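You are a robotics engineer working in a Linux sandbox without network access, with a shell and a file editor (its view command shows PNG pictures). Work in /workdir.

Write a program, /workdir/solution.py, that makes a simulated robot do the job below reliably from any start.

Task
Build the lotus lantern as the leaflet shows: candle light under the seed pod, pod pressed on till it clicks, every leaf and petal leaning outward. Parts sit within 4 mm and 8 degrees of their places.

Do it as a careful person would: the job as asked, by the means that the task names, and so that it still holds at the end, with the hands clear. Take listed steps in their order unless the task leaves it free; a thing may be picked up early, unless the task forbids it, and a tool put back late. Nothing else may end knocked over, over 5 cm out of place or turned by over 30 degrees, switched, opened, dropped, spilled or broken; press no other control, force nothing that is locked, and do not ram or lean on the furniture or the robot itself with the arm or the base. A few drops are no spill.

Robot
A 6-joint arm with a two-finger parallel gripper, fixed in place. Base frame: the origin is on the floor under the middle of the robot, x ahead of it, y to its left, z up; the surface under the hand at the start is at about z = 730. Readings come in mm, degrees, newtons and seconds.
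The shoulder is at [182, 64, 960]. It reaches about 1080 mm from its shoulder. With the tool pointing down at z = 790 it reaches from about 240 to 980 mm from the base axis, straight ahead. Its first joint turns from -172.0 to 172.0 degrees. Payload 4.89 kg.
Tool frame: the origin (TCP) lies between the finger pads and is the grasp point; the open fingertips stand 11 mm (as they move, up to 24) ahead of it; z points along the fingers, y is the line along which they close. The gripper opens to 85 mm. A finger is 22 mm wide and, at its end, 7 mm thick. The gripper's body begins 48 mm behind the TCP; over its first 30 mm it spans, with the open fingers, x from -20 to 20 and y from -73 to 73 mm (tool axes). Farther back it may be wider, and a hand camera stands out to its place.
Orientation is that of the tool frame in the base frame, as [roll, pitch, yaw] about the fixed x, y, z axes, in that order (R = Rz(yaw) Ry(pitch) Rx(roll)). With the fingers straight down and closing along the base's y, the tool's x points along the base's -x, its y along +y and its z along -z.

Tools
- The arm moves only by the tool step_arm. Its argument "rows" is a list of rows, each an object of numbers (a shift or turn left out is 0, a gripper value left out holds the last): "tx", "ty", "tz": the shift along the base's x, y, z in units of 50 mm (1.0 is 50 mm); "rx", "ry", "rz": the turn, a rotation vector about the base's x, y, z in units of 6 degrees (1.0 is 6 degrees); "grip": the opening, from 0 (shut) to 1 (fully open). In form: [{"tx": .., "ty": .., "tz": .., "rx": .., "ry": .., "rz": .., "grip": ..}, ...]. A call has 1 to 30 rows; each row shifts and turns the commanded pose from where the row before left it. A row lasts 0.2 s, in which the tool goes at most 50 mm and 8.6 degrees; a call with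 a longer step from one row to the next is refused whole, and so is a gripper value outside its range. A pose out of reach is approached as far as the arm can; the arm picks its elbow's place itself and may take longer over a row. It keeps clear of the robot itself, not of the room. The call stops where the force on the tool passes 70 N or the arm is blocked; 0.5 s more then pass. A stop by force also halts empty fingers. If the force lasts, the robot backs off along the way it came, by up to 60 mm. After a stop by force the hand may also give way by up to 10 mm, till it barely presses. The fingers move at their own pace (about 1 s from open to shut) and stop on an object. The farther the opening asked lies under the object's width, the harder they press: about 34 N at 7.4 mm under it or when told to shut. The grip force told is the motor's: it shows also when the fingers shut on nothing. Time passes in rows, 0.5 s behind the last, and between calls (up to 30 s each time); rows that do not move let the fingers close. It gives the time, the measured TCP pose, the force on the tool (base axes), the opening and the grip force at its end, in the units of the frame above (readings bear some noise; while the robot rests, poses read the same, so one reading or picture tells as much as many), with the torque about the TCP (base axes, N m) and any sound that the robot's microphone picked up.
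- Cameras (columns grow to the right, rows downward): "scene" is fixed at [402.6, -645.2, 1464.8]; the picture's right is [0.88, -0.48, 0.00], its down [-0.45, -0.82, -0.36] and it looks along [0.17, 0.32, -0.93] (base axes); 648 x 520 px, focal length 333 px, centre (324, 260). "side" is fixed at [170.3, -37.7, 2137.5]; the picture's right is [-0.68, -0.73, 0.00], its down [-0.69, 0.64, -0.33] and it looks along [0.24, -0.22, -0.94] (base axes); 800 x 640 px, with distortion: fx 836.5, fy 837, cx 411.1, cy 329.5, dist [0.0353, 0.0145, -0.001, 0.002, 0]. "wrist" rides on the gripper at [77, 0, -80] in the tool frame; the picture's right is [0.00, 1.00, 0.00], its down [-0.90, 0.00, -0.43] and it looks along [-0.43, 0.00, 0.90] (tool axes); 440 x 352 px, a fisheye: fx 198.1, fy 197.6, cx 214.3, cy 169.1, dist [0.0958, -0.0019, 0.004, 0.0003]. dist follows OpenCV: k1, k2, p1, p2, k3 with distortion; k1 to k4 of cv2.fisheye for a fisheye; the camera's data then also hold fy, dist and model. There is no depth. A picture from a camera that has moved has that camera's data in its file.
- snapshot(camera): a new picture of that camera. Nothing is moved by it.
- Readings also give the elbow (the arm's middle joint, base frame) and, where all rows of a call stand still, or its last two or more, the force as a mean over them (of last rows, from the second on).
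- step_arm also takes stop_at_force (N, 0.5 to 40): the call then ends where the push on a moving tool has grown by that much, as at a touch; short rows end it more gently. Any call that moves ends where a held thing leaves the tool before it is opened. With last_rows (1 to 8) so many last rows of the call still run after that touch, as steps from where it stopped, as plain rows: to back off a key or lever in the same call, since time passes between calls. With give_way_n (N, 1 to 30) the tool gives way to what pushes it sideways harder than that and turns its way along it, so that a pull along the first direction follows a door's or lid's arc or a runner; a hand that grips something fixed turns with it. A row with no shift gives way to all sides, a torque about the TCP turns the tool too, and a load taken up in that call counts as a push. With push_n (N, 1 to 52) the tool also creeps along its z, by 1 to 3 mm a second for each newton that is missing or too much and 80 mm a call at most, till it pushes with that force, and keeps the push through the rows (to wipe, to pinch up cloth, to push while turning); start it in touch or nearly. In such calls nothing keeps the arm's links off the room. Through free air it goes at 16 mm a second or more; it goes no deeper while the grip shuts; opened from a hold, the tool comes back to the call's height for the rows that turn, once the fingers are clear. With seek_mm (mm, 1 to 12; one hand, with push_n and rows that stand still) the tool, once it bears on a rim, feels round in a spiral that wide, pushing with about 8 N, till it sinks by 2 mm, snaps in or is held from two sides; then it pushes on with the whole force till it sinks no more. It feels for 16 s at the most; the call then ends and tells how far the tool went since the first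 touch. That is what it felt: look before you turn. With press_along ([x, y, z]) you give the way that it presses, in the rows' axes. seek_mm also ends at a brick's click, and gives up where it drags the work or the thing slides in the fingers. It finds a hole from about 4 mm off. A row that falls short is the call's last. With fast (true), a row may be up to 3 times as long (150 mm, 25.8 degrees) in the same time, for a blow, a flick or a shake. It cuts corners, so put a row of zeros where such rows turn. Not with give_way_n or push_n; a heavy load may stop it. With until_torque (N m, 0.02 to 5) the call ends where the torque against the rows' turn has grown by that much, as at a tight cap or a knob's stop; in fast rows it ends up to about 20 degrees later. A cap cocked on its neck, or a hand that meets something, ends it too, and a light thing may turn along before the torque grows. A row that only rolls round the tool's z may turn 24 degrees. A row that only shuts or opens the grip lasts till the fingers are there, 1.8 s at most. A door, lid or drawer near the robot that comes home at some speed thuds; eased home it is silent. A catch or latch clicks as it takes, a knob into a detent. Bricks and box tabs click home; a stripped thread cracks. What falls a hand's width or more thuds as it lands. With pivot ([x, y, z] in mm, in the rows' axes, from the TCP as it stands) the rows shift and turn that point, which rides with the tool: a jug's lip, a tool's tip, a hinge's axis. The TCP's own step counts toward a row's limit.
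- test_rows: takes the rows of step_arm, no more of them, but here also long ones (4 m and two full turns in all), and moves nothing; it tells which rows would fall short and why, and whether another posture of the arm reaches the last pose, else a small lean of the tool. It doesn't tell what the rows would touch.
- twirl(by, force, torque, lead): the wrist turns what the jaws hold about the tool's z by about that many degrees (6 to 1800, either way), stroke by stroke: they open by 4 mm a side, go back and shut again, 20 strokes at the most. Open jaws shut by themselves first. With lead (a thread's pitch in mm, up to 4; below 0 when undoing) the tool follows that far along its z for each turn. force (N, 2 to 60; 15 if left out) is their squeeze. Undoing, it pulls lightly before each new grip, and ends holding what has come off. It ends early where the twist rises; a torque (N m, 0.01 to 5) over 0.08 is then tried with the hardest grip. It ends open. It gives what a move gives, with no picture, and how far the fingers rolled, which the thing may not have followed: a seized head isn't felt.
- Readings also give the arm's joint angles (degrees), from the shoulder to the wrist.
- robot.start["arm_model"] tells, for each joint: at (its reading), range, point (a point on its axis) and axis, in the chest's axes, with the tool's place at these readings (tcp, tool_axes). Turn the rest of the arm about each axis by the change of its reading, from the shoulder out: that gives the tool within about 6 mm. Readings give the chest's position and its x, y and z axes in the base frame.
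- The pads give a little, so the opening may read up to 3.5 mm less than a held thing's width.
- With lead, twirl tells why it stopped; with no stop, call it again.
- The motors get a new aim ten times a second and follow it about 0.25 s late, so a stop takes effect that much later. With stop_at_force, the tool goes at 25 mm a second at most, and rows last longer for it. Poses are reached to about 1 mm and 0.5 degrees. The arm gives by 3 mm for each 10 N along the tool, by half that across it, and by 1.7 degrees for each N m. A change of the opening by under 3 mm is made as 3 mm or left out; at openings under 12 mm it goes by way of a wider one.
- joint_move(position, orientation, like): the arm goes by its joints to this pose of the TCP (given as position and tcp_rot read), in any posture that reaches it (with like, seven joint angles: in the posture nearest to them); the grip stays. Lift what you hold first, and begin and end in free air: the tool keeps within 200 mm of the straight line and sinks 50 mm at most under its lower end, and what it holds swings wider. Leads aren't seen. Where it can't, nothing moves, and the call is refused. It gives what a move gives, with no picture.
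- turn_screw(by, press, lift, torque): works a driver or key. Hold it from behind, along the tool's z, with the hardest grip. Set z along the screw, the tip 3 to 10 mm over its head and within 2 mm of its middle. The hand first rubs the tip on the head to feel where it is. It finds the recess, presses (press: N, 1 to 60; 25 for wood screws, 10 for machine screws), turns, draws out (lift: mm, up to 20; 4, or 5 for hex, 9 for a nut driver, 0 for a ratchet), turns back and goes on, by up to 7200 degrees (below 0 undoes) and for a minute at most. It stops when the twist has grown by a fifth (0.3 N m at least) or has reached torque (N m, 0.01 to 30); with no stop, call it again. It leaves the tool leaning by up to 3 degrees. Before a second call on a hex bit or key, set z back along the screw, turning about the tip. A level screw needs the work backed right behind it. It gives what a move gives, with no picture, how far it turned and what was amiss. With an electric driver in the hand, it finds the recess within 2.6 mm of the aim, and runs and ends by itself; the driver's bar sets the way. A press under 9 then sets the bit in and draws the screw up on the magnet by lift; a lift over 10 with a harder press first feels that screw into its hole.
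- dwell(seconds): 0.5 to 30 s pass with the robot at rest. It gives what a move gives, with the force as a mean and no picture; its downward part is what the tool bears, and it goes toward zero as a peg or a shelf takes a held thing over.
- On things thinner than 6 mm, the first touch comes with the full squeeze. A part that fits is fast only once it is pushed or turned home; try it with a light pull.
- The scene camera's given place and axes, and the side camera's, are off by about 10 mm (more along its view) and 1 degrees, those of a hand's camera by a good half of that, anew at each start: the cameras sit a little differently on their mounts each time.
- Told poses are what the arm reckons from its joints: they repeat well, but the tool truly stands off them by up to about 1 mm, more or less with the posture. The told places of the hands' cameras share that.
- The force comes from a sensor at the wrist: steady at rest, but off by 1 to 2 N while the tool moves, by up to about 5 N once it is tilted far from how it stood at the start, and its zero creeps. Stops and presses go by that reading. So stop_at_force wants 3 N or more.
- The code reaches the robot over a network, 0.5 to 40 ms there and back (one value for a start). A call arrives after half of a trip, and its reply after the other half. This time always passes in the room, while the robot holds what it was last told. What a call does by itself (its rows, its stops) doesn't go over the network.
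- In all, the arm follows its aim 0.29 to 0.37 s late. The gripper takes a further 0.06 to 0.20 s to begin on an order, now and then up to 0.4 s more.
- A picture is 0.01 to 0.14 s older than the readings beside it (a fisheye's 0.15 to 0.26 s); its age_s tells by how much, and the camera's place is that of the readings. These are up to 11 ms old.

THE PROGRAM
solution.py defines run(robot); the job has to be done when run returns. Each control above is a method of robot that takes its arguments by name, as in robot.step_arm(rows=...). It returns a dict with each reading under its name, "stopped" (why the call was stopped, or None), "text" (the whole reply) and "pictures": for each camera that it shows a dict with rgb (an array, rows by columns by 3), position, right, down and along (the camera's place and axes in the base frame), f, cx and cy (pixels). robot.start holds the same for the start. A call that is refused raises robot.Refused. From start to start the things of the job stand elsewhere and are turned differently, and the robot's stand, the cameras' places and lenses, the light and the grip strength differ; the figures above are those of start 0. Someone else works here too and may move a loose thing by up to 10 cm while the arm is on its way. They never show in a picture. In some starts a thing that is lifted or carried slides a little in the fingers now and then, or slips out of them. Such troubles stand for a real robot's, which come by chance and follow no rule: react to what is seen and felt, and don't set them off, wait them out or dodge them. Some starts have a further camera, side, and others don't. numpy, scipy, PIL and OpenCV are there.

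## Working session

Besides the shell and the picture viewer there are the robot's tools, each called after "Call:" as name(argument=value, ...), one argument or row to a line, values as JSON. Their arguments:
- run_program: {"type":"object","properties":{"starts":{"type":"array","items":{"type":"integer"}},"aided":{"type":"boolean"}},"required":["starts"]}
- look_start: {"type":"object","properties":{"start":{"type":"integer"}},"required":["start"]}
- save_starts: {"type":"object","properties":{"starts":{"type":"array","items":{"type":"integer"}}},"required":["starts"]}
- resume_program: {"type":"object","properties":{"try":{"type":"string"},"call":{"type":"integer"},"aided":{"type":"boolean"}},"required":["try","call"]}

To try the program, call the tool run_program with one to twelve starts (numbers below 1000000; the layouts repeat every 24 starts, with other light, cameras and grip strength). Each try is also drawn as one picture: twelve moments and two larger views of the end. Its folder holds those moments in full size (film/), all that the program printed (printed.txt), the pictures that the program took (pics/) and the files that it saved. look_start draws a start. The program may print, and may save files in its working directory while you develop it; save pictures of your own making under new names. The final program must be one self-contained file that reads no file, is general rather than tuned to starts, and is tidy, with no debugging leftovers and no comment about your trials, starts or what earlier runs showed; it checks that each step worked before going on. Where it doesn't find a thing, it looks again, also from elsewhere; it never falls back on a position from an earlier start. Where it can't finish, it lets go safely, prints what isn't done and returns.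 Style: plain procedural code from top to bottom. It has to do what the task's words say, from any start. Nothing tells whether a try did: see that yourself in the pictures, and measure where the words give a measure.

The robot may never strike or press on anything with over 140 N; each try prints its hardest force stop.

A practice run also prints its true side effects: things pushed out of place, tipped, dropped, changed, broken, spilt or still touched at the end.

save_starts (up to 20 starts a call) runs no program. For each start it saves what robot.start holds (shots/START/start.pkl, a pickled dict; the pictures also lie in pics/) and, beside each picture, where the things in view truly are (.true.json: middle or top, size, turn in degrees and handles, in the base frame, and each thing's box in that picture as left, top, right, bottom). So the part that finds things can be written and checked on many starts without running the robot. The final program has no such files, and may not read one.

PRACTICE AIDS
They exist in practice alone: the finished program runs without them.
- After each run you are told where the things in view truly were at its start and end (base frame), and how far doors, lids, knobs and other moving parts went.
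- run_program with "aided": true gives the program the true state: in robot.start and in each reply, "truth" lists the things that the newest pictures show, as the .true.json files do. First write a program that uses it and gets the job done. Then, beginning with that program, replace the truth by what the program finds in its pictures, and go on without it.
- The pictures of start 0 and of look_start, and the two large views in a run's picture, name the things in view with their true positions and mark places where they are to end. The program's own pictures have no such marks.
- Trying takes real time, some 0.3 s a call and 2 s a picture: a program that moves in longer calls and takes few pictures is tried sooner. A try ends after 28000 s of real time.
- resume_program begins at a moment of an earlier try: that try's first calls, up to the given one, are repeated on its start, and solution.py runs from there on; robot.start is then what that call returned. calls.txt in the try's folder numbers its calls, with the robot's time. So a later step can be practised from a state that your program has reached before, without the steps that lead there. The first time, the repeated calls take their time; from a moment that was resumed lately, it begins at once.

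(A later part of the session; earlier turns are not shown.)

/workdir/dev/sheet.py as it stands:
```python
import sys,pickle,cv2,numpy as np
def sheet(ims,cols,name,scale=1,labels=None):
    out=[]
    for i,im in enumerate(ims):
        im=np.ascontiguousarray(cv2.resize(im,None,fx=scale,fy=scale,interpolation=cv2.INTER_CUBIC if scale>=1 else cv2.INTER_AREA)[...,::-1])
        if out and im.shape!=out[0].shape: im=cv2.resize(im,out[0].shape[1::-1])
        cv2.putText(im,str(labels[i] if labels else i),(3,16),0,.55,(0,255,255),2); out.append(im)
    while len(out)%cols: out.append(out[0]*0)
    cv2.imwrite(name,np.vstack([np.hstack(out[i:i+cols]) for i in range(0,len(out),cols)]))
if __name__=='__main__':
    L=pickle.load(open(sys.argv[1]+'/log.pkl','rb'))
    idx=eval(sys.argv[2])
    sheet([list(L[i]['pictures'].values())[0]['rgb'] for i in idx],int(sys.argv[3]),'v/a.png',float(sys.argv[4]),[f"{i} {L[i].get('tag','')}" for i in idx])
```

Call:
run_program(
  starts=[12,13,14,15,16,17,18,19,20,21,22,23],
  aided=true,
)

```text
start 12: the program ran to its end; ended at 53 s after 42 calls; force stops 0; side effects: none; picture: runs/008_start12/film.png
truly, at the start (base frame, mm): green leaf middle [602.0, -738.0, 732.0], turned 78.0 degrees; green leaf middle [457.0, -508.0, 732.0], turned 57.0 degrees; green leaf middle [681.0, -617.0, 738.0], turned -57.0 degrees; green leaf middle [803.0, -588.0, 768.0], turned 1.0 degrees; pink petal middle [462.0, -133.0, 734.0], turned -78.0 degrees; pink petal middle [719.0, -97.0, 748.0], turned -173.0 degrees; pink petal middle [542.0, -227.0, 734.0], turned -13.0 degrees; pink petal middle [849.0, -15.0, 734.0], turned 79.0 degrees; pink petal middle [639.0, -184.0, 740.0], turned -29.0 degrees; pink petal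 middle [506.0, -426.0, 734.0], turned -88.0 degrees; pink petal middle [469.0, -12.0, 734.0], turned -150.0 degrees; pink petal middle [780.0, -189.0, 737.0], turned 165.0 degrees; white petal middle [831.0, -360.0, 736.0], turned 67.0 degrees; white petal middle [621.0, -474.0, 750.0], turned -99.0 degrees; white petal middle [684.0, -496.0, 761.0], turned -141.0 degrees; white petal middle [755.0, -716.0, 736.0], turned -128.0 degrees
truly, at the end (base frame, mm): green leaf middle [602.0, -738.0, 732.0], turned 78.0 degrees; green leaf middle [457.0, -508.0, 732.0], turned 57.0 degrees; green leaf middle [681.0, -617.0, 738.0], turned -57.0 degrees; green leaf middle [803.0, -588.0, 768.0], turned 1.0 degrees; pink petal middle [462.0, -133.0, 734.0], turned -78.0 degrees; pink petal middle [719.0, -97.0, 748.0], turned -173.0 degrees; pink petal middle [542.0, -227.0, 734.0], turned -13.0 degrees; pink petal middle [849.0, -15.0, 734.0], turned 79.0 degrees; pink petal middle [639.0, -184.0, 740.0], turned -29.0 degrees; pink petal middle [506.0, -426.0, 734.0], turned -88.0 degrees; pink petal middle [469.0, -12.0, 734.0], turned -150.0 degrees; pink petal middle [780.0, -189.0, 737.0], turned 165.0 degrees; white petal middle [831.0, -360.0, 736.0], turned 67.0 degrees; white petal middle [621.0, -474.0, 750.0], turned -99.0 degrees; white petal middle [684.0, -496.0, 761.0], turned -141.0 degrees; white petal middle [755.0, -716.0, 736.0], turned -128.0 degrees

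start 13: the program ran to its end; ended at 54 s after 42 calls; force stops 0; side effects: none; picture: runs/008_start13/film.png
truly, at the start (base frame, mm): green leaf middle [560.0, -529.0, 739.0], turned 164.0 degrees; green leaf middle [728.0, -677.0, 732.0], turned -160.0 degrees; green leaf middle [375.0, -367.0, 732.0], turned -54.0 degrees; green leaf middle [797.0, -578.0, 738.0], turned -100.0 degrees; pink petal middle [588.0, -15.0, 787.0], turned 0.0 degrees; pink petal middle [929.0, 67.0, 734.0], turned -73.0 degrees; pink petal middle [743.0, -3.0, 744.0], turned -102.0 degrees; pink petal middle [869.0, -33.0, 734.0], turned -123.0 degrees; pink petal middle [605.0, -143.0, 736.0], turned 14.0 degrees; pink petal middle [673.0, -113.0, 744.0], turned 121.0 degrees; pink petal middle [454.0, -26.0, 734.0], turned 158.0 degrees; pink petal middle [802.0, -143.0, 736.0], turned -158.0 degrees; white petal middle [495.0, -143.0, 736.0], turned 66.0 degrees; white petal middle [469.0, -578.0, 736.0], turned 143.0 degrees; white petal middle [490.0, -297.0, 736.0], turned -156.0 degrees; white petal middle [832.0, -322.0, 736.0], turned -53.0 degrees
truly, at the end (base frame, mm): green leaf middle [560.0, -529.0, 739.0], turned 164.0 degrees; green leaf middle [728.0, -677.0, 732.0], turned -160.0 degrees; green leaf middle [375.0, -367.0, 732.0], turned -54.0 degrees; green leaf middle [797.0, -578.0, 738.0], turned -100.0 degrees; pink petal middle [588.0, -15.0, 787.0], turned 0.0 degrees; pink petal middle [929.0, 67.0, 734.0], turned -73.0 degrees; pink petal middle [743.0, -3.0, 744.0], turned -102.0 degrees; pink petal middle [869.0, -33.0, 734.0], turned -123.0 degrees; pink petal middle [605.0, -143.0, 736.0], turned 14.0 degrees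; pink petal middle [673.0, -113.0, 744.0], turned 121.0 degrees; pink petal middle [454.0, -26.0, 734.0], turned 158.0 degrees; pink petal middle [802.0, -143.0, 736.0], turned -158.0 degrees; white petal middle [495.0, -143.0, 736.0], turned 66.0 degrees; white petal middle [469.0, -578.0, 736.0], turned 143.0 degrees; white petal middle [490.0, -297.0, 736.0], turned -156.0 degrees; white petal middle [832.0, -322.0, 736.0], turned -53.0 degrees

start 14: the program ran to its end; ended at 52 s after 42 calls; force stops 0; side effects: none; picture: runs/008_start14/film.png
truly, at the start (base frame, mm): green leaf middle [526.0, -569.0, 733.0], turned 134.0 degrees; green leaf middle [657.0, -547.0, 768.0], turned 0.0 degrees; green leaf middle [461.0, -382.0, 732.0], turned 172.0 degrees; green leaf middle [736.0, -572.0, 738.0], turned -65.0 degrees; pink petal middle [502.0, -122.0, 741.0], turned 3.0 degrees; pink petal middle [616.0, -151.0, 739.0], turned -41.0 degrees; pink petal middle [811.0, -102.0, 752.0], turned -169.0 degrees; pink petal middle [731.0, -27.0, 756.0], turned 7.0 degrees; pink petal middle [387.0, -47.0, 734.0], turned -128.0 degrees; pink petal middle [457.0, -199.0, 734.0], turned 164.0 degrees; pink petal middle [693.0, -150.0, 740.0], turned -175.0 degrees; pink petal middle [828.0, -223.0, 734.0], turned -86.0 degrees; white petal middle [507.0, -447.0, 743.0], turned 19.0 degrees; white petal middle [829.0, -295.0, 736.0], turned 36.0 degrees; white petal middle [768.0, -619.0, 736.0], turned 35.0 degrees; white petal middle [871.0, -554.0, 736.0], turned 105.0 degrees
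truly, at the end (base frame, mm): green leaf middle [526.0, -569.0, 733.0], turned 134.0 degrees; green leaf middle [657.0, -547.0, 768.0], turned 0.0 degrees; green leaf middle [461.0, -382.0, 732.0], turned 172.0 degrees; green leaf middle [736.0, -572.0, 738.0], turned -65.0 degrees; pink petal middle [502.0, -122.0, 741.0], turned 3.0 degrees; pink petal middle [616.0, -151.0, 739.0], turned -41.0 degrees; pink petal middle [811.0, -102.0, 752.0], turned -169.0 degrees; pink petal middle [731.0, -27.0, 756.0], turned 7.0 degrees; pink petal middle [387.0, -47.0, 734.0], turned -128.0 degrees; pink petal middle [457.0, -199.0, 734.0], turned 164.0 degrees; pink petal middle [693.0, -150.0, 740.0], turned -175.0 degrees; pink petal middle [828.0, -223.0, 734.0], turned -86.0 degrees; white petal middle [507.0, -447.0, 743.0], turned 19.0 degrees; white petal middle [829.0, -295.0, 736.0], turned 36.0 degrees; white petal middle [768.0, -619.0, 736.0], turned 35.0 degrees; white petal middle [871.0, -554.0, 736.0], turned 105.0 degrees

start 15: the program ran to its end; ended at 52 s after 42 calls; force stops 0; side effects: none; picture: runs/008_start15/film.png
truly, at the start (base frame, mm): green leaf middle [418.0, -497.0, 732.0], turned -86.0 degrees; green leaf middle [772.0, -682.0, 732.0], turned 136.0 degrees; green leaf middle [637.0, -545.0, 747.0], turned 145.0 degrees; green leaf middle [749.0, -555.0, 768.0], turned 0.0 degrees; pink petal middle [384.0, -145.0, 734.0], turned 27.0 degrees; pink petal middle [566.0, -13.0, 740.0], turned 12.0 degrees; pink petal middle [690.0, -121.0, 756.0], turned -21.0 degrees; pink petal middle [713.0, 38.0, 734.0], turned 145.0 degrees; pink petal middle [867.0, -1.0, 734.0], turned 3.0 degrees; pink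 petal middle [597.0, -164.0, 742.0], turned 24.0 degrees; pink petal middle [436.0, -387.0, 734.0], turned -149.0 degrees; pink petal middle [764.0, -223.0, 734.0], turned -137.0 degrees; white petal middle [405.0, -241.0, 736.0], turned 160.0 degrees; white petal middle [451.0, -475.0, 736.0], turned 108.0 degrees; white petal middle [562.0, -621.0, 741.0], turned 95.0 degrees; white petal middle [715.0, -433.0, 747.0], turned -163.0 degrees
truly, at the end (base frame, mm): green leaf middle [418.0, -497.0, 732.0], turned -86.0 degrees; green leaf middle [772.0, -682.0, 732.0], turned 136.0 degrees; green leaf middle [637.0, -545.0, 747.0], turned 145.0 degrees; green leaf middle [749.0, -555.0, 768.0], turned 0.0 degrees; pink petal middle [384.0, -145.0, 734.0], turned 27.0 degrees; pink petal middle [566.0, -13.0, 740.0], turned 12.0 degrees; pink petal middle [690.0, -121.0, 756.0], turned -21.0 degrees; pink petal middle [713.0, 38.0, 734.0], turned 145.0 degrees; pink petal middle [867.0, -1.0, 734.0], turned 3.0 degrees; pink petal middle [597.0, -164.0, 742.0], turned 24.0 degrees; pink petal middle [436.0, -387.0, 734.0], turned -149.0 degrees; pink petal middle [764.0, -223.0, 734.0], turned -137.0 degrees; white petal middle [405.0, -241.0, 736.0], turned 160.0 degrees; white petal middle [451.0, -475.0, 736.0], turned 108.0 degrees; white petal middle [562.0, -621.0, 741.0], turned 95.0 degrees; white petal middle [715.0, -433.0, 747.0], turned -163.0 degrees

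start 16: the program ran to its end; ended at 51 s after 42 calls; force stops 0; side effects: none; picture: runs/008_start16/film.png
truly, at the start (base frame, mm): green leaf middle [518.0, -446.0, 732.0], turned 115.0 degrees; green leaf middle [516.0, -551.0, 732.0], turned -11.0 degrees; green leaf middle [676.0, -538.0, 744.0], turned 89.0 degrees; green leaf middle [804.0, -682.0, 732.0], turned 38.0 degrees; pink petal middle [454.0, -37.0, 734.0], turned 2.0 degrees; pink petal middle [464.0, -200.0, 734.0], turned 99.0 degrees; pink petal middle [775.0, -37.0, 757.0], turned -101.0 degrees; pink petal middle [731.0, -109.0, 758.0], turned 2.0 degrees; pink petal middle [564.0, -240.0, 734.0], turned 76.0 degrees; pink petal middle [706.0, -33.0, 757.0], turned -2.0 degrees; pink petal middle [944.0, 60.0, 734.0], turned 76.0 degrees; pink petal middle [854.0, -95.0, 787.0], turned 0.0 degrees; white petal middle [633.0, -416.0, 738.0], turned -55.0 degrees; white petal middle [825.0, -440.0, 750.0], turned -130.0 degrees; white petal middle [895.0, -500.0, 736.0], turned 103.0 degrees; white petal middle [669.0, -621.0, 736.0], turned 2.0 degrees
truly, at the end (base frame, mm): green leaf middle [518.0, -446.0, 732.0], turned 115.0 degrees; green leaf middle [516.0, -551.0, 732.0], turned -11.0 degrees; green leaf middle [676.0, -538.0, 744.0], turned 89.0 degrees; green leaf middle [804.0, -682.0, 732.0], turned 38.0 degrees; pink petal middle [454.0, -37.0, 734.0], turned 2.0 degrees; pink petal middle [464.0, -200.0, 734.0], turned 99.0 degrees; pink petal middle [775.0, -37.0, 757.0], turned -101.0 degrees; pink petal middle [731.0, -109.0, 758.0], turned 2.0 degrees; pink petal middle [564.0, -240.0, 734.0], turned 76.0 degrees; pink petal middle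 [706.0, -33.0, 757.0], turned -2.0 degrees; pink petal middle [944.0, 60.0, 734.0], turned 76.0 degrees; pink petal middle [854.0, -95.0, 787.0], turned 0.0 degrees; white petal middle [633.0, -416.0, 738.0], turned -55.0 degrees; white petal middle [825.0, -440.0, 750.0], turned -130.0 degrees; white petal middle [895.0, -500.0, 736.0], turned 103.0 degrees; white petal middle [669.0, -621.0, 736.0], turned 2.0 degrees

start 17: the program ran to its end; ended at 50 s after 42 calls; force stops 0; side effects: none; picture: runs/008_start17/film.png
truly, at the start (base frame, mm): green leaf middle [524.0, -565.0, 747.0], turned -5.0 degrees; green leaf middle [609.0, -555.0, 768.0], turned 0.0 degrees; green leaf middle [679.0, -555.0, 768.0], turned 0.0 degrees; green leaf middle [685.0, -663.0, 732.0], turned 165.0 degrees; pink petal middle [488.0, -147.0, 735.0], turned 176.0 degrees; pink petal middle [610.0, -15.0, 787.0], turned 0.0 degrees; pink petal middle [351.0, -33.0, 734.0], turned -160.0 degrees; pink petal middle [866.0, -26.0, 735.0], turned -78.0 degrees; pink petal middle [776.0, -173.0, 734.0], turned 44.0 degrees; pink petal middle [355.0, -163.0, 734.0], turned 56.0 degrees; pink petal middle [632.0, -138.0, 739.0], turned -79.0 degrees; pink petal middle [754.0, -95.0, 787.0], turned 0.0 degrees; white petal middle [431.0, -428.0, 736.0], turned 81.0 degrees; white petal middle [470.0, -300.0, 736.0], turned -20.0 degrees; white petal middle [519.0, -646.0, 736.0], turned -14.0 degrees; white petal middle [718.0, -507.0, 741.0], turned 130.0 degrees
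truly, at the end (base frame, mm): green leaf middle [524.0, -565.0, 747.0], turned -5.0 degrees; green leaf middle [609.0, -555.0, 768.0], turned 0.0 degrees; green leaf middle [679.0, -555.0, 768.0], turned 0.0 degrees; green leaf middle [685.0, -663.0, 732.0], turned 165.0 degrees; pink petal middle [488.0, -147.0, 735.0], turned 176.0 degrees; pink petal middle [610.0, -15.0, 787.0], turned 0.0 degrees; pink petal middle [351.0, -33.0, 734.0], turned -160.0 degrees; pink petal middle [866.0, -26.0, 735.0], turned -78.0 degrees; pink petal middle [776.0, -173.0, 734.0], turned 44.0 degrees; pink petal middle [355.0, -163.0, 734.0], turned 56.0 degrees; pink petal middle [632.0, -138.0, 739.0], turned -79.0 degrees; pink petal middle [754.0, -95.0, 787.0], turned 0.0 degrees; white petal middle [431.0, -428.0, 736.0], turned 81.0 degrees; white petal middle [470.0, -300.0, 736.0], turned -20.0 degrees; white petal middle [519.0, -646.0, 736.0], turned -14.0 degrees; white petal middle [718.0, -507.0, 741.0], turned 130.0 degrees

start 18: the program ran to its end; ended at 53 s after 42 calls; force stops 0; side effects: none; picture: runs/008_start18/film.png
truly, at the start (base frame, mm): green leaf middle [609.0, -725.0, 732.0], turned -69.0 degrees; green leaf middle [819.0, -732.0, 732.0], turned -149.0 degrees; green leaf middle [677.0, -629.0, 738.0], turned -78.0 degrees; green leaf middle [911.0, -599.0, 732.0], turned -15.0 degrees; pink petal middle [472.0, -7.0, 734.0], turned 71.0 degrees; pink petal middle [448.0, -143.0, 734.0], turned 179.0 degrees; pink petal middle [732.0, -65.0, 787.0], turned 0.0 degrees; pink petal middle [931.0, -37.0, 734.0], turned 38.0 degrees; pink petal middle [569.0, -112.0, 748.0], turned 179.0 degrees; pink petal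 middle [815.0, -433.0, 734.0], turned -96.0 degrees; pink petal middle [646.0, -27.0, 740.0], turned 10.0 degrees; pink petal middle [804.0, -145.0, 787.0], turned 0.0 degrees; white petal middle [538.0, -240.0, 736.0], turned 98.0 degrees; white petal middle [518.0, -499.0, 743.0], turned 22.0 degrees; white petal middle [475.0, -344.0, 736.0], turned 80.0 degrees; white petal middle [717.0, -480.0, 741.0], turned -22.0 degrees
truly, at the end (base frame, mm): green leaf middle [609.0, -725.0, 732.0], turned -69.0 degrees; green leaf middle [819.0, -732.0, 732.0], turned -149.0 degrees; green leaf middle [677.0, -629.0, 738.0], turned -78.0 degrees; green leaf middle [911.0, -599.0, 732.0], turned -15.0 degrees; pink petal middle [472.0, -7.0, 734.0], turned 71.0 degrees; pink petal middle [448.0, -143.0, 734.0], turned 179.0 degrees; pink petal middle [732.0, -65.0, 787.0], turned 0.0 degrees; pink petal middle [931.0, -37.0, 734.0], turned 38.0 degrees; pink petal middle [569.0, -112.0, 748.0], turned 179.0 degrees; pink petal middle [815.0, -433.0, 734.0], turned -96.0 degrees; pink petal middle [646.0, -27.0, 740.0], turned 10.0 degrees; pink petal middle [804.0, -145.0, 787.0], turned 0.0 degrees; white petal middle [538.0, -240.0, 736.0], turned 98.0 degrees; white petal middle [518.0, -499.0, 743.0], turned 22.0 degrees; white petal middle [475.0, -344.0, 736.0], turned 80.0 degrees; white petal middle [717.0, -480.0, 741.0], turned -22.0 degrees

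start 19: the program ran to its end; ended at 52 s after 42 calls; force stops 0; side effects: none; picture: runs/008_start19/film.png
truly, at the start (base frame, mm): green leaf middle [724.0, -597.0, 752.0], turned -172.0 degrees; green leaf middle [826.0, -739.0, 732.0], turned -137.0 degrees; green leaf middle [702.0, -716.0, 732.0], turned 65.0 degrees; green leaf middle [514.0, -404.0, 732.0], turned 125.0 degrees; pink petal middle [641.0, -73.0, 787.0], turned 1.0 degrees; pink petal middle [519.0, -57.0, 734.0], turned -167.0 degrees; pink petal middle [720.0, -25.0, 743.0], turned -84.0 degrees; pink petal middle [946.0, -18.0, 734.0], turned 109.0 degrees; pink petal middle [834.0, 28.0, 734.0], turned 121.0 degrees; pink petal middle [665.0, -192.0, 739.0], turned -34.0 degrees; pink petal middle [473.0, -264.0, 734.0], turned -162.0 degrees; pink petal middle [778.0, -112.0, 746.0], turned -174.0 degrees; white petal middle [598.0, -265.0, 736.0], turned 81.0 degrees; white petal middle [532.0, -675.0, 736.0], turned -171.0 degrees; white petal middle [621.0, -554.0, 742.0], turned 47.0 degrees; white petal middle [848.0, -411.0, 736.0], turned -171.0 degrees
truly, at the end (base frame, mm): green leaf middle [724.0, -597.0, 752.0], turned -172.0 degrees; green leaf middle [826.0, -739.0, 732.0], turned -137.0 degrees; green leaf middle [702.0, -716.0, 732.0], turned 65.0 degrees; green leaf middle [514.0, -404.0, 732.0], turned 125.0 degrees; pink petal middle [641.0, -73.0, 787.0], turned 1.0 degrees; pink petal middle [519.0, -57.0, 734.0], turned -167.0 degrees; pink petal middle [720.0, -25.0, 743.0], turned -84.0 degrees; pink petal middle [946.0, -18.0, 734.0], turned 109.0 degrees; pink petal middle [834.0, 28.0, 734.0], turned 121.0 degrees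; pink petal middle [665.0, -192.0, 739.0], turned -34.0 degrees; pink petal middle [473.0, -264.0, 734.0], turned -162.0 degrees; pink petal middle [778.0, -112.0, 746.0], turned -174.0 degrees; white petal middle [598.0, -265.0, 736.0], turned 81.0 degrees; white petal middle [532.0, -675.0, 736.0], turned -171.0 degrees; white petal middle [621.0, -554.0, 742.0], turned 47.0 degrees; white petal middle [848.0, -411.0, 736.0], turned -171.0 degrees

start 20: the program ran to its end; ended at 52 s after 42 calls; force stops 0; side effects: none; picture: runs/008_start20/film.png
truly, at the start (base frame, mm): green leaf middle [373.0, -568.0, 732.0], turned 176.0 degrees; green leaf middle [445.0, -686.0, 732.0], turned -19.0 degrees; green leaf middle [478.0, -593.0, 732.0], turned 117.0 degrees; green leaf middle [828.0, -426.0, 732.0], turned -78.0 degrees; pink petal middle [464.0, -193.0, 736.0], turned 65.0 degrees; pink petal middle [737.0, -211.0, 744.0], turned 68.0 degrees; pink petal middle [628.0, -78.0, 740.0], turned 178.0 degrees; pink petal middle [844.0, -81.0, 734.0], turned -17.0 degrees; pink petal middle [509.0, -209.0, 735.0], turned 111.0 degrees; pink petal middle [814.0, -332.0, 734.0], turned -128.0 degrees; pink petal middle [414.0, -329.0, 734.0], turned 164.0 degrees; pink petal middle [845.0, -174.0, 734.0], turned 67.0 degrees; white petal middle [833.0, -491.0, 736.0], turned 40.0 degrees; white petal middle [508.0, -435.0, 736.0], turned 26.0 degrees; white petal middle [775.0, -692.0, 753.0], turned 100.0 degrees; white petal middle [657.0, -600.0, 753.0], turned -91.0 degrees
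truly, at the end (base frame, mm): green leaf middle [373.0, -568.0, 732.0], turned 176.0 degrees; green leaf middle [445.0, -686.0, 732.0], turned -19.0 degrees; green leaf middle [478.0, -593.0, 732.0], turned 117.0 degrees; green leaf middle [828.0, -426.0, 732.0], turned -78.0 degrees; pink petal middle [464.0, -193.0, 736.0], turned 65.0 degrees; pink petal middle [737.0, -211.0, 744.0], turned 68.0 degrees; pink petal middle [628.0, -78.0, 740.0], turned 178.0 degrees; pink petal middle [844.0, -81.0, 734.0], turned -17.0 degrees; pink petal middle [509.0, -209.0, 735.0], turned 111.0 degrees; pink petal middle [814.0, -332.0, 734.0], turned -128.0 degrees; pink petal middle [414.0, -329.0, 734.0], turned 164.0 degrees; pink petal middle [845.0, -174.0, 734.0], turned 67.0 degrees; white petal middle [833.0, -491.0, 736.0], turned 40.0 degrees; white petal middle [508.0, -435.0, 736.0], turned 26.0 degrees; white petal middle [775.0, -692.0, 753.0], turned 100.0 degrees; white petal middle [657.0, -600.0, 753.0], turned -91.0 degrees

start 21: the program ran to its end; ended at 53 s after 42 calls; force stops 0; side effects: none; picture: runs/008_start21/film.png
truly, at the start (base frame, mm): green leaf middle [425.0, -737.0, 732.0], turned 66.0 degrees; green leaf middle [603.0, -813.0, 732.0], turned 162.0 degrees; green leaf middle [427.0, -626.0, 732.0], turned 105.0 degrees; green leaf middle [848.0, -720.0, 732.0], turned 113.0 degrees; pink petal middle [586.0, -173.0, 760.0], turned -11.0 degrees; pink petal middle [526.0, -109.0, 742.0], turned -83.0 degrees; pink petal middle [564.0, -293.0, 736.0], turned 163.0 degrees; pink petal middle [785.0, -169.0, 736.0], turned -95.0 degrees; pink petal middle [404.0, -427.0, 734.0], turned -153.0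 degrees; pink petal middle [332.0, -223.0, 734.0], turned 71.0 degrees; pink petal middle [473.0, -248.0, 739.0], turned 130.0 degrees; pink petal middle [762.0, -238.0, 745.0], turned -29.0 degrees; white petal middle [517.0, -499.0, 740.0], turned 44.0 degrees; white petal middle [546.0, -652.0, 743.0], turned 132.0 degrees; white petal middle [586.0, -566.0, 736.0], turned -176.0 degrees; white petal middle [664.0, -615.0, 790.0], turned 0.0 degrees
truly, at the end (base frame, mm): green leaf middle [425.0, -737.0, 732.0], turned 66.0 degrees; green leaf middle [603.0, -813.0, 732.0], turned 162.0 degrees; green leaf middle [427.0, -626.0, 732.0], turned 105.0 degrees; green leaf middle [848.0, -720.0, 732.0], turned 113.0 degrees; pink petal middle [586.0, -173.0, 760.0], turned -11.0 degrees; pink petal middle [526.0, -109.0, 742.0], turned -83.0 degrees; pink petal middle [564.0, -293.0, 736.0], turned 163.0 degrees; pink petal middle [785.0, -169.0, 736.0], turned -95.0 degrees; pink petal middle [404.0, -427.0, 734.0], turned -153.0 degrees; pink petal middle [332.0, -223.0, 734.0], turned 71.0 degrees; pink petal middle [473.0, -248.0, 739.0], turned 130.0 degrees; pink petal middle [762.0, -238.0, 745.0], turned -29.0 degrees; white petal middle [517.0, -499.0, 740.0], turned 44.0 degrees; white petal middle [546.0, -652.0, 743.0], turned 132.0 degrees; white petal middle [586.0, -566.0, 736.0], turned -176.0 degrees; white petal middle [664.0, -615.0, 790.0], turned 0.0 degrees

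start 22: the program ran to its end; ended at 53 s after 42 calls; force stops 0; side effects: none; picture: runs/008_start22/film.png
truly, at the start (base frame, mm): green leaf middle [670.0, 455.0, 732.0], turned 62.0 degrees; green leaf middle [608.0, 598.0, 752.0], turned 23.0 degrees; green leaf middle [745.0, 649.0, 732.0], turned 101.0 degrees; green leaf middle [619.0, 820.0, 732.0], turned 77.0 degrees; pink petal middle [342.0, 365.0, 734.0], turned -75.0 degrees; pink petal middle [280.0, 705.0, 739.0], turned -94.0 degrees; pink petal middle [151.0, 741.0, 736.0], turned -147.0 degrees; pink petal middle [249.0, 362.0, 734.0], turned 92.0 degrees; pink petal middle [145.0, 488.0, 787.0], turned 90.0 degrees; pink petal middle [145.0, 560.0, 787.0], turned 90.0 degrees; pink petal middle [-31.0, 615.0, 734.0], turned -103.0 degrees; pink petal middle [16.0, 451.0, 743.0], turned -25.0 degrees; white petal middle [446.0, 675.0, 740.0], turned -79.0 degrees; white petal middle [499.0, 392.0, 736.0], turned 51.0 degrees; white petal middle [478.0, 522.0, 743.0], turned 43.0 degrees; white petal middle [433.0, 643.0, 737.0], turned -172.0 degrees
truly, at the end (base frame, mm): green leaf middle [670.0, 455.0, 732.0], turned 62.0 degrees; green leaf middle [608.0, 598.0, 752.0], turned 23.0 degrees; green leaf middle [745.0, 649.0, 732.0], turned 101.0 degrees; green leaf middle [619.0, 820.0, 732.0], turned 77.0 degrees; pink petal middle [342.0, 365.0, 734.0], turned -75.0 degrees; pink petal middle [280.0, 705.0, 739.0], turned -94.0 degrees; pink petal middle [151.0, 741.0, 736.0], turned -147.0 degrees; pink petal middle [249.0, 362.0, 734.0], turned 92.0 degrees; pink petal middle [145.0, 488.0, 787.0], turned 90.0 degrees; pink petal middle [145.0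, 560.0, 787.0], turned 90.0 degrees; pink petal middle [-31.0, 615.0, 734.0], turned -103.0 degrees; pink petal middle [16.0, 451.0, 743.0], turned -25.0 degrees; white petal middle [446.0, 675.0, 740.0], turned -79.0 degrees; white petal middle [499.0, 392.0, 736.0], turned 51.0 degrees; white petal middle [478.0, 522.0, 743.0], turned 43.0 degrees; white petal middle [433.0, 643.0, 737.0], turned -172.0 degrees

start 23: the program ran to its end; ended at 54 s after 42 calls; force stops 0; side effects: none; picture: runs/008_start23/film.png
truly, at the start (base frame, mm): green leaf middle [867.0, -667.0, 732.0], turned -92.0 degrees; green leaf middle [709.0, -555.0, 768.0], turned 0.0 degrees; green leaf middle [459.0, -433.0, 732.0], turned -170.0 degrees; green leaf middle [927.0, -570.0, 732.0], turned -67.0 degrees; pink petal middle [538.0, -109.0, 734.0], turned 174.0 degrees; pink petal middle [737.0, -44.0, 748.0], turned -55.0 degrees; pink petal middle [483.0, -225.0, 734.0], turned 141.0 degrees; pink petal middle [861.0, -18.0, 787.0], turned 1.0 degrees; pink petal middle [484.0, -31.0, 734.0], turned -32.0 degrees; pink petal middle [583.0, -328.0, 734.0], turned 80.0 degrees; pink petal middle [796.0, -111.0, 744.0], turned 83.0 degrees; pink petal middle [948.0, 2.0, 734.0], turned -77.0 degrees; white petal middle [630.0, -461.0, 748.0], turned -100.0 degrees; white petal middle [653.0, -661.0, 737.0], turned -9.0 degrees; white petal middle [552.0, -451.0, 736.0], turned -63.0 degrees; white petal middle [511.0, -606.0, 736.0], turned -146.0 degrees
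truly, at the end (base frame, mm): green leaf middle [867.0, -667.0, 732.0], turned -92.0 degrees; green leaf middle [709.0, -555.0, 768.0], turned 0.0 degrees; green leaf middle [459.0, -433.0, 732.0], turned -170.0 degrees; green leaf middle [927.0, -570.0, 732.0], turned -67.0 degrees; pink petal middle [538.0, -109.0, 734.0], turned 174.0 degrees; pink petal middle [737.0, -44.0, 748.0], turned -55.0 degrees; pink petal middle [483.0, -225.0, 734.0], turned 141.0 degrees; pink petal middle [861.0, -18.0, 787.0], turned 1.0 degrees; pink petal middle [484.0, -31.0, 734.0], turned -32.0 degrees; pink petal middle [583.0, -328.0, 734.0], turned 80.0 degrees; pink petal middle [796.0, -111.0, 744.0], turned 83.0 degrees; pink petal middle [948.0, 2.0, 734.0], turned -77.0 degrees; white petal middle [630.0, -461.0, 748.0], turned -100.0 degrees; white petal middle [653.0, -661.0, 737.0], turned -9.0 degrees; white petal middle [552.0, -451.0, 736.0], turned -63.0 degrees; white petal middle [511.0, -606.0, 736.0], turned -146.0 degrees
```

```bash
cd /workdir && python3 dev/sheet.py runs/007_start2 "range(20)" 5 .85
```

```text
(no output)
```

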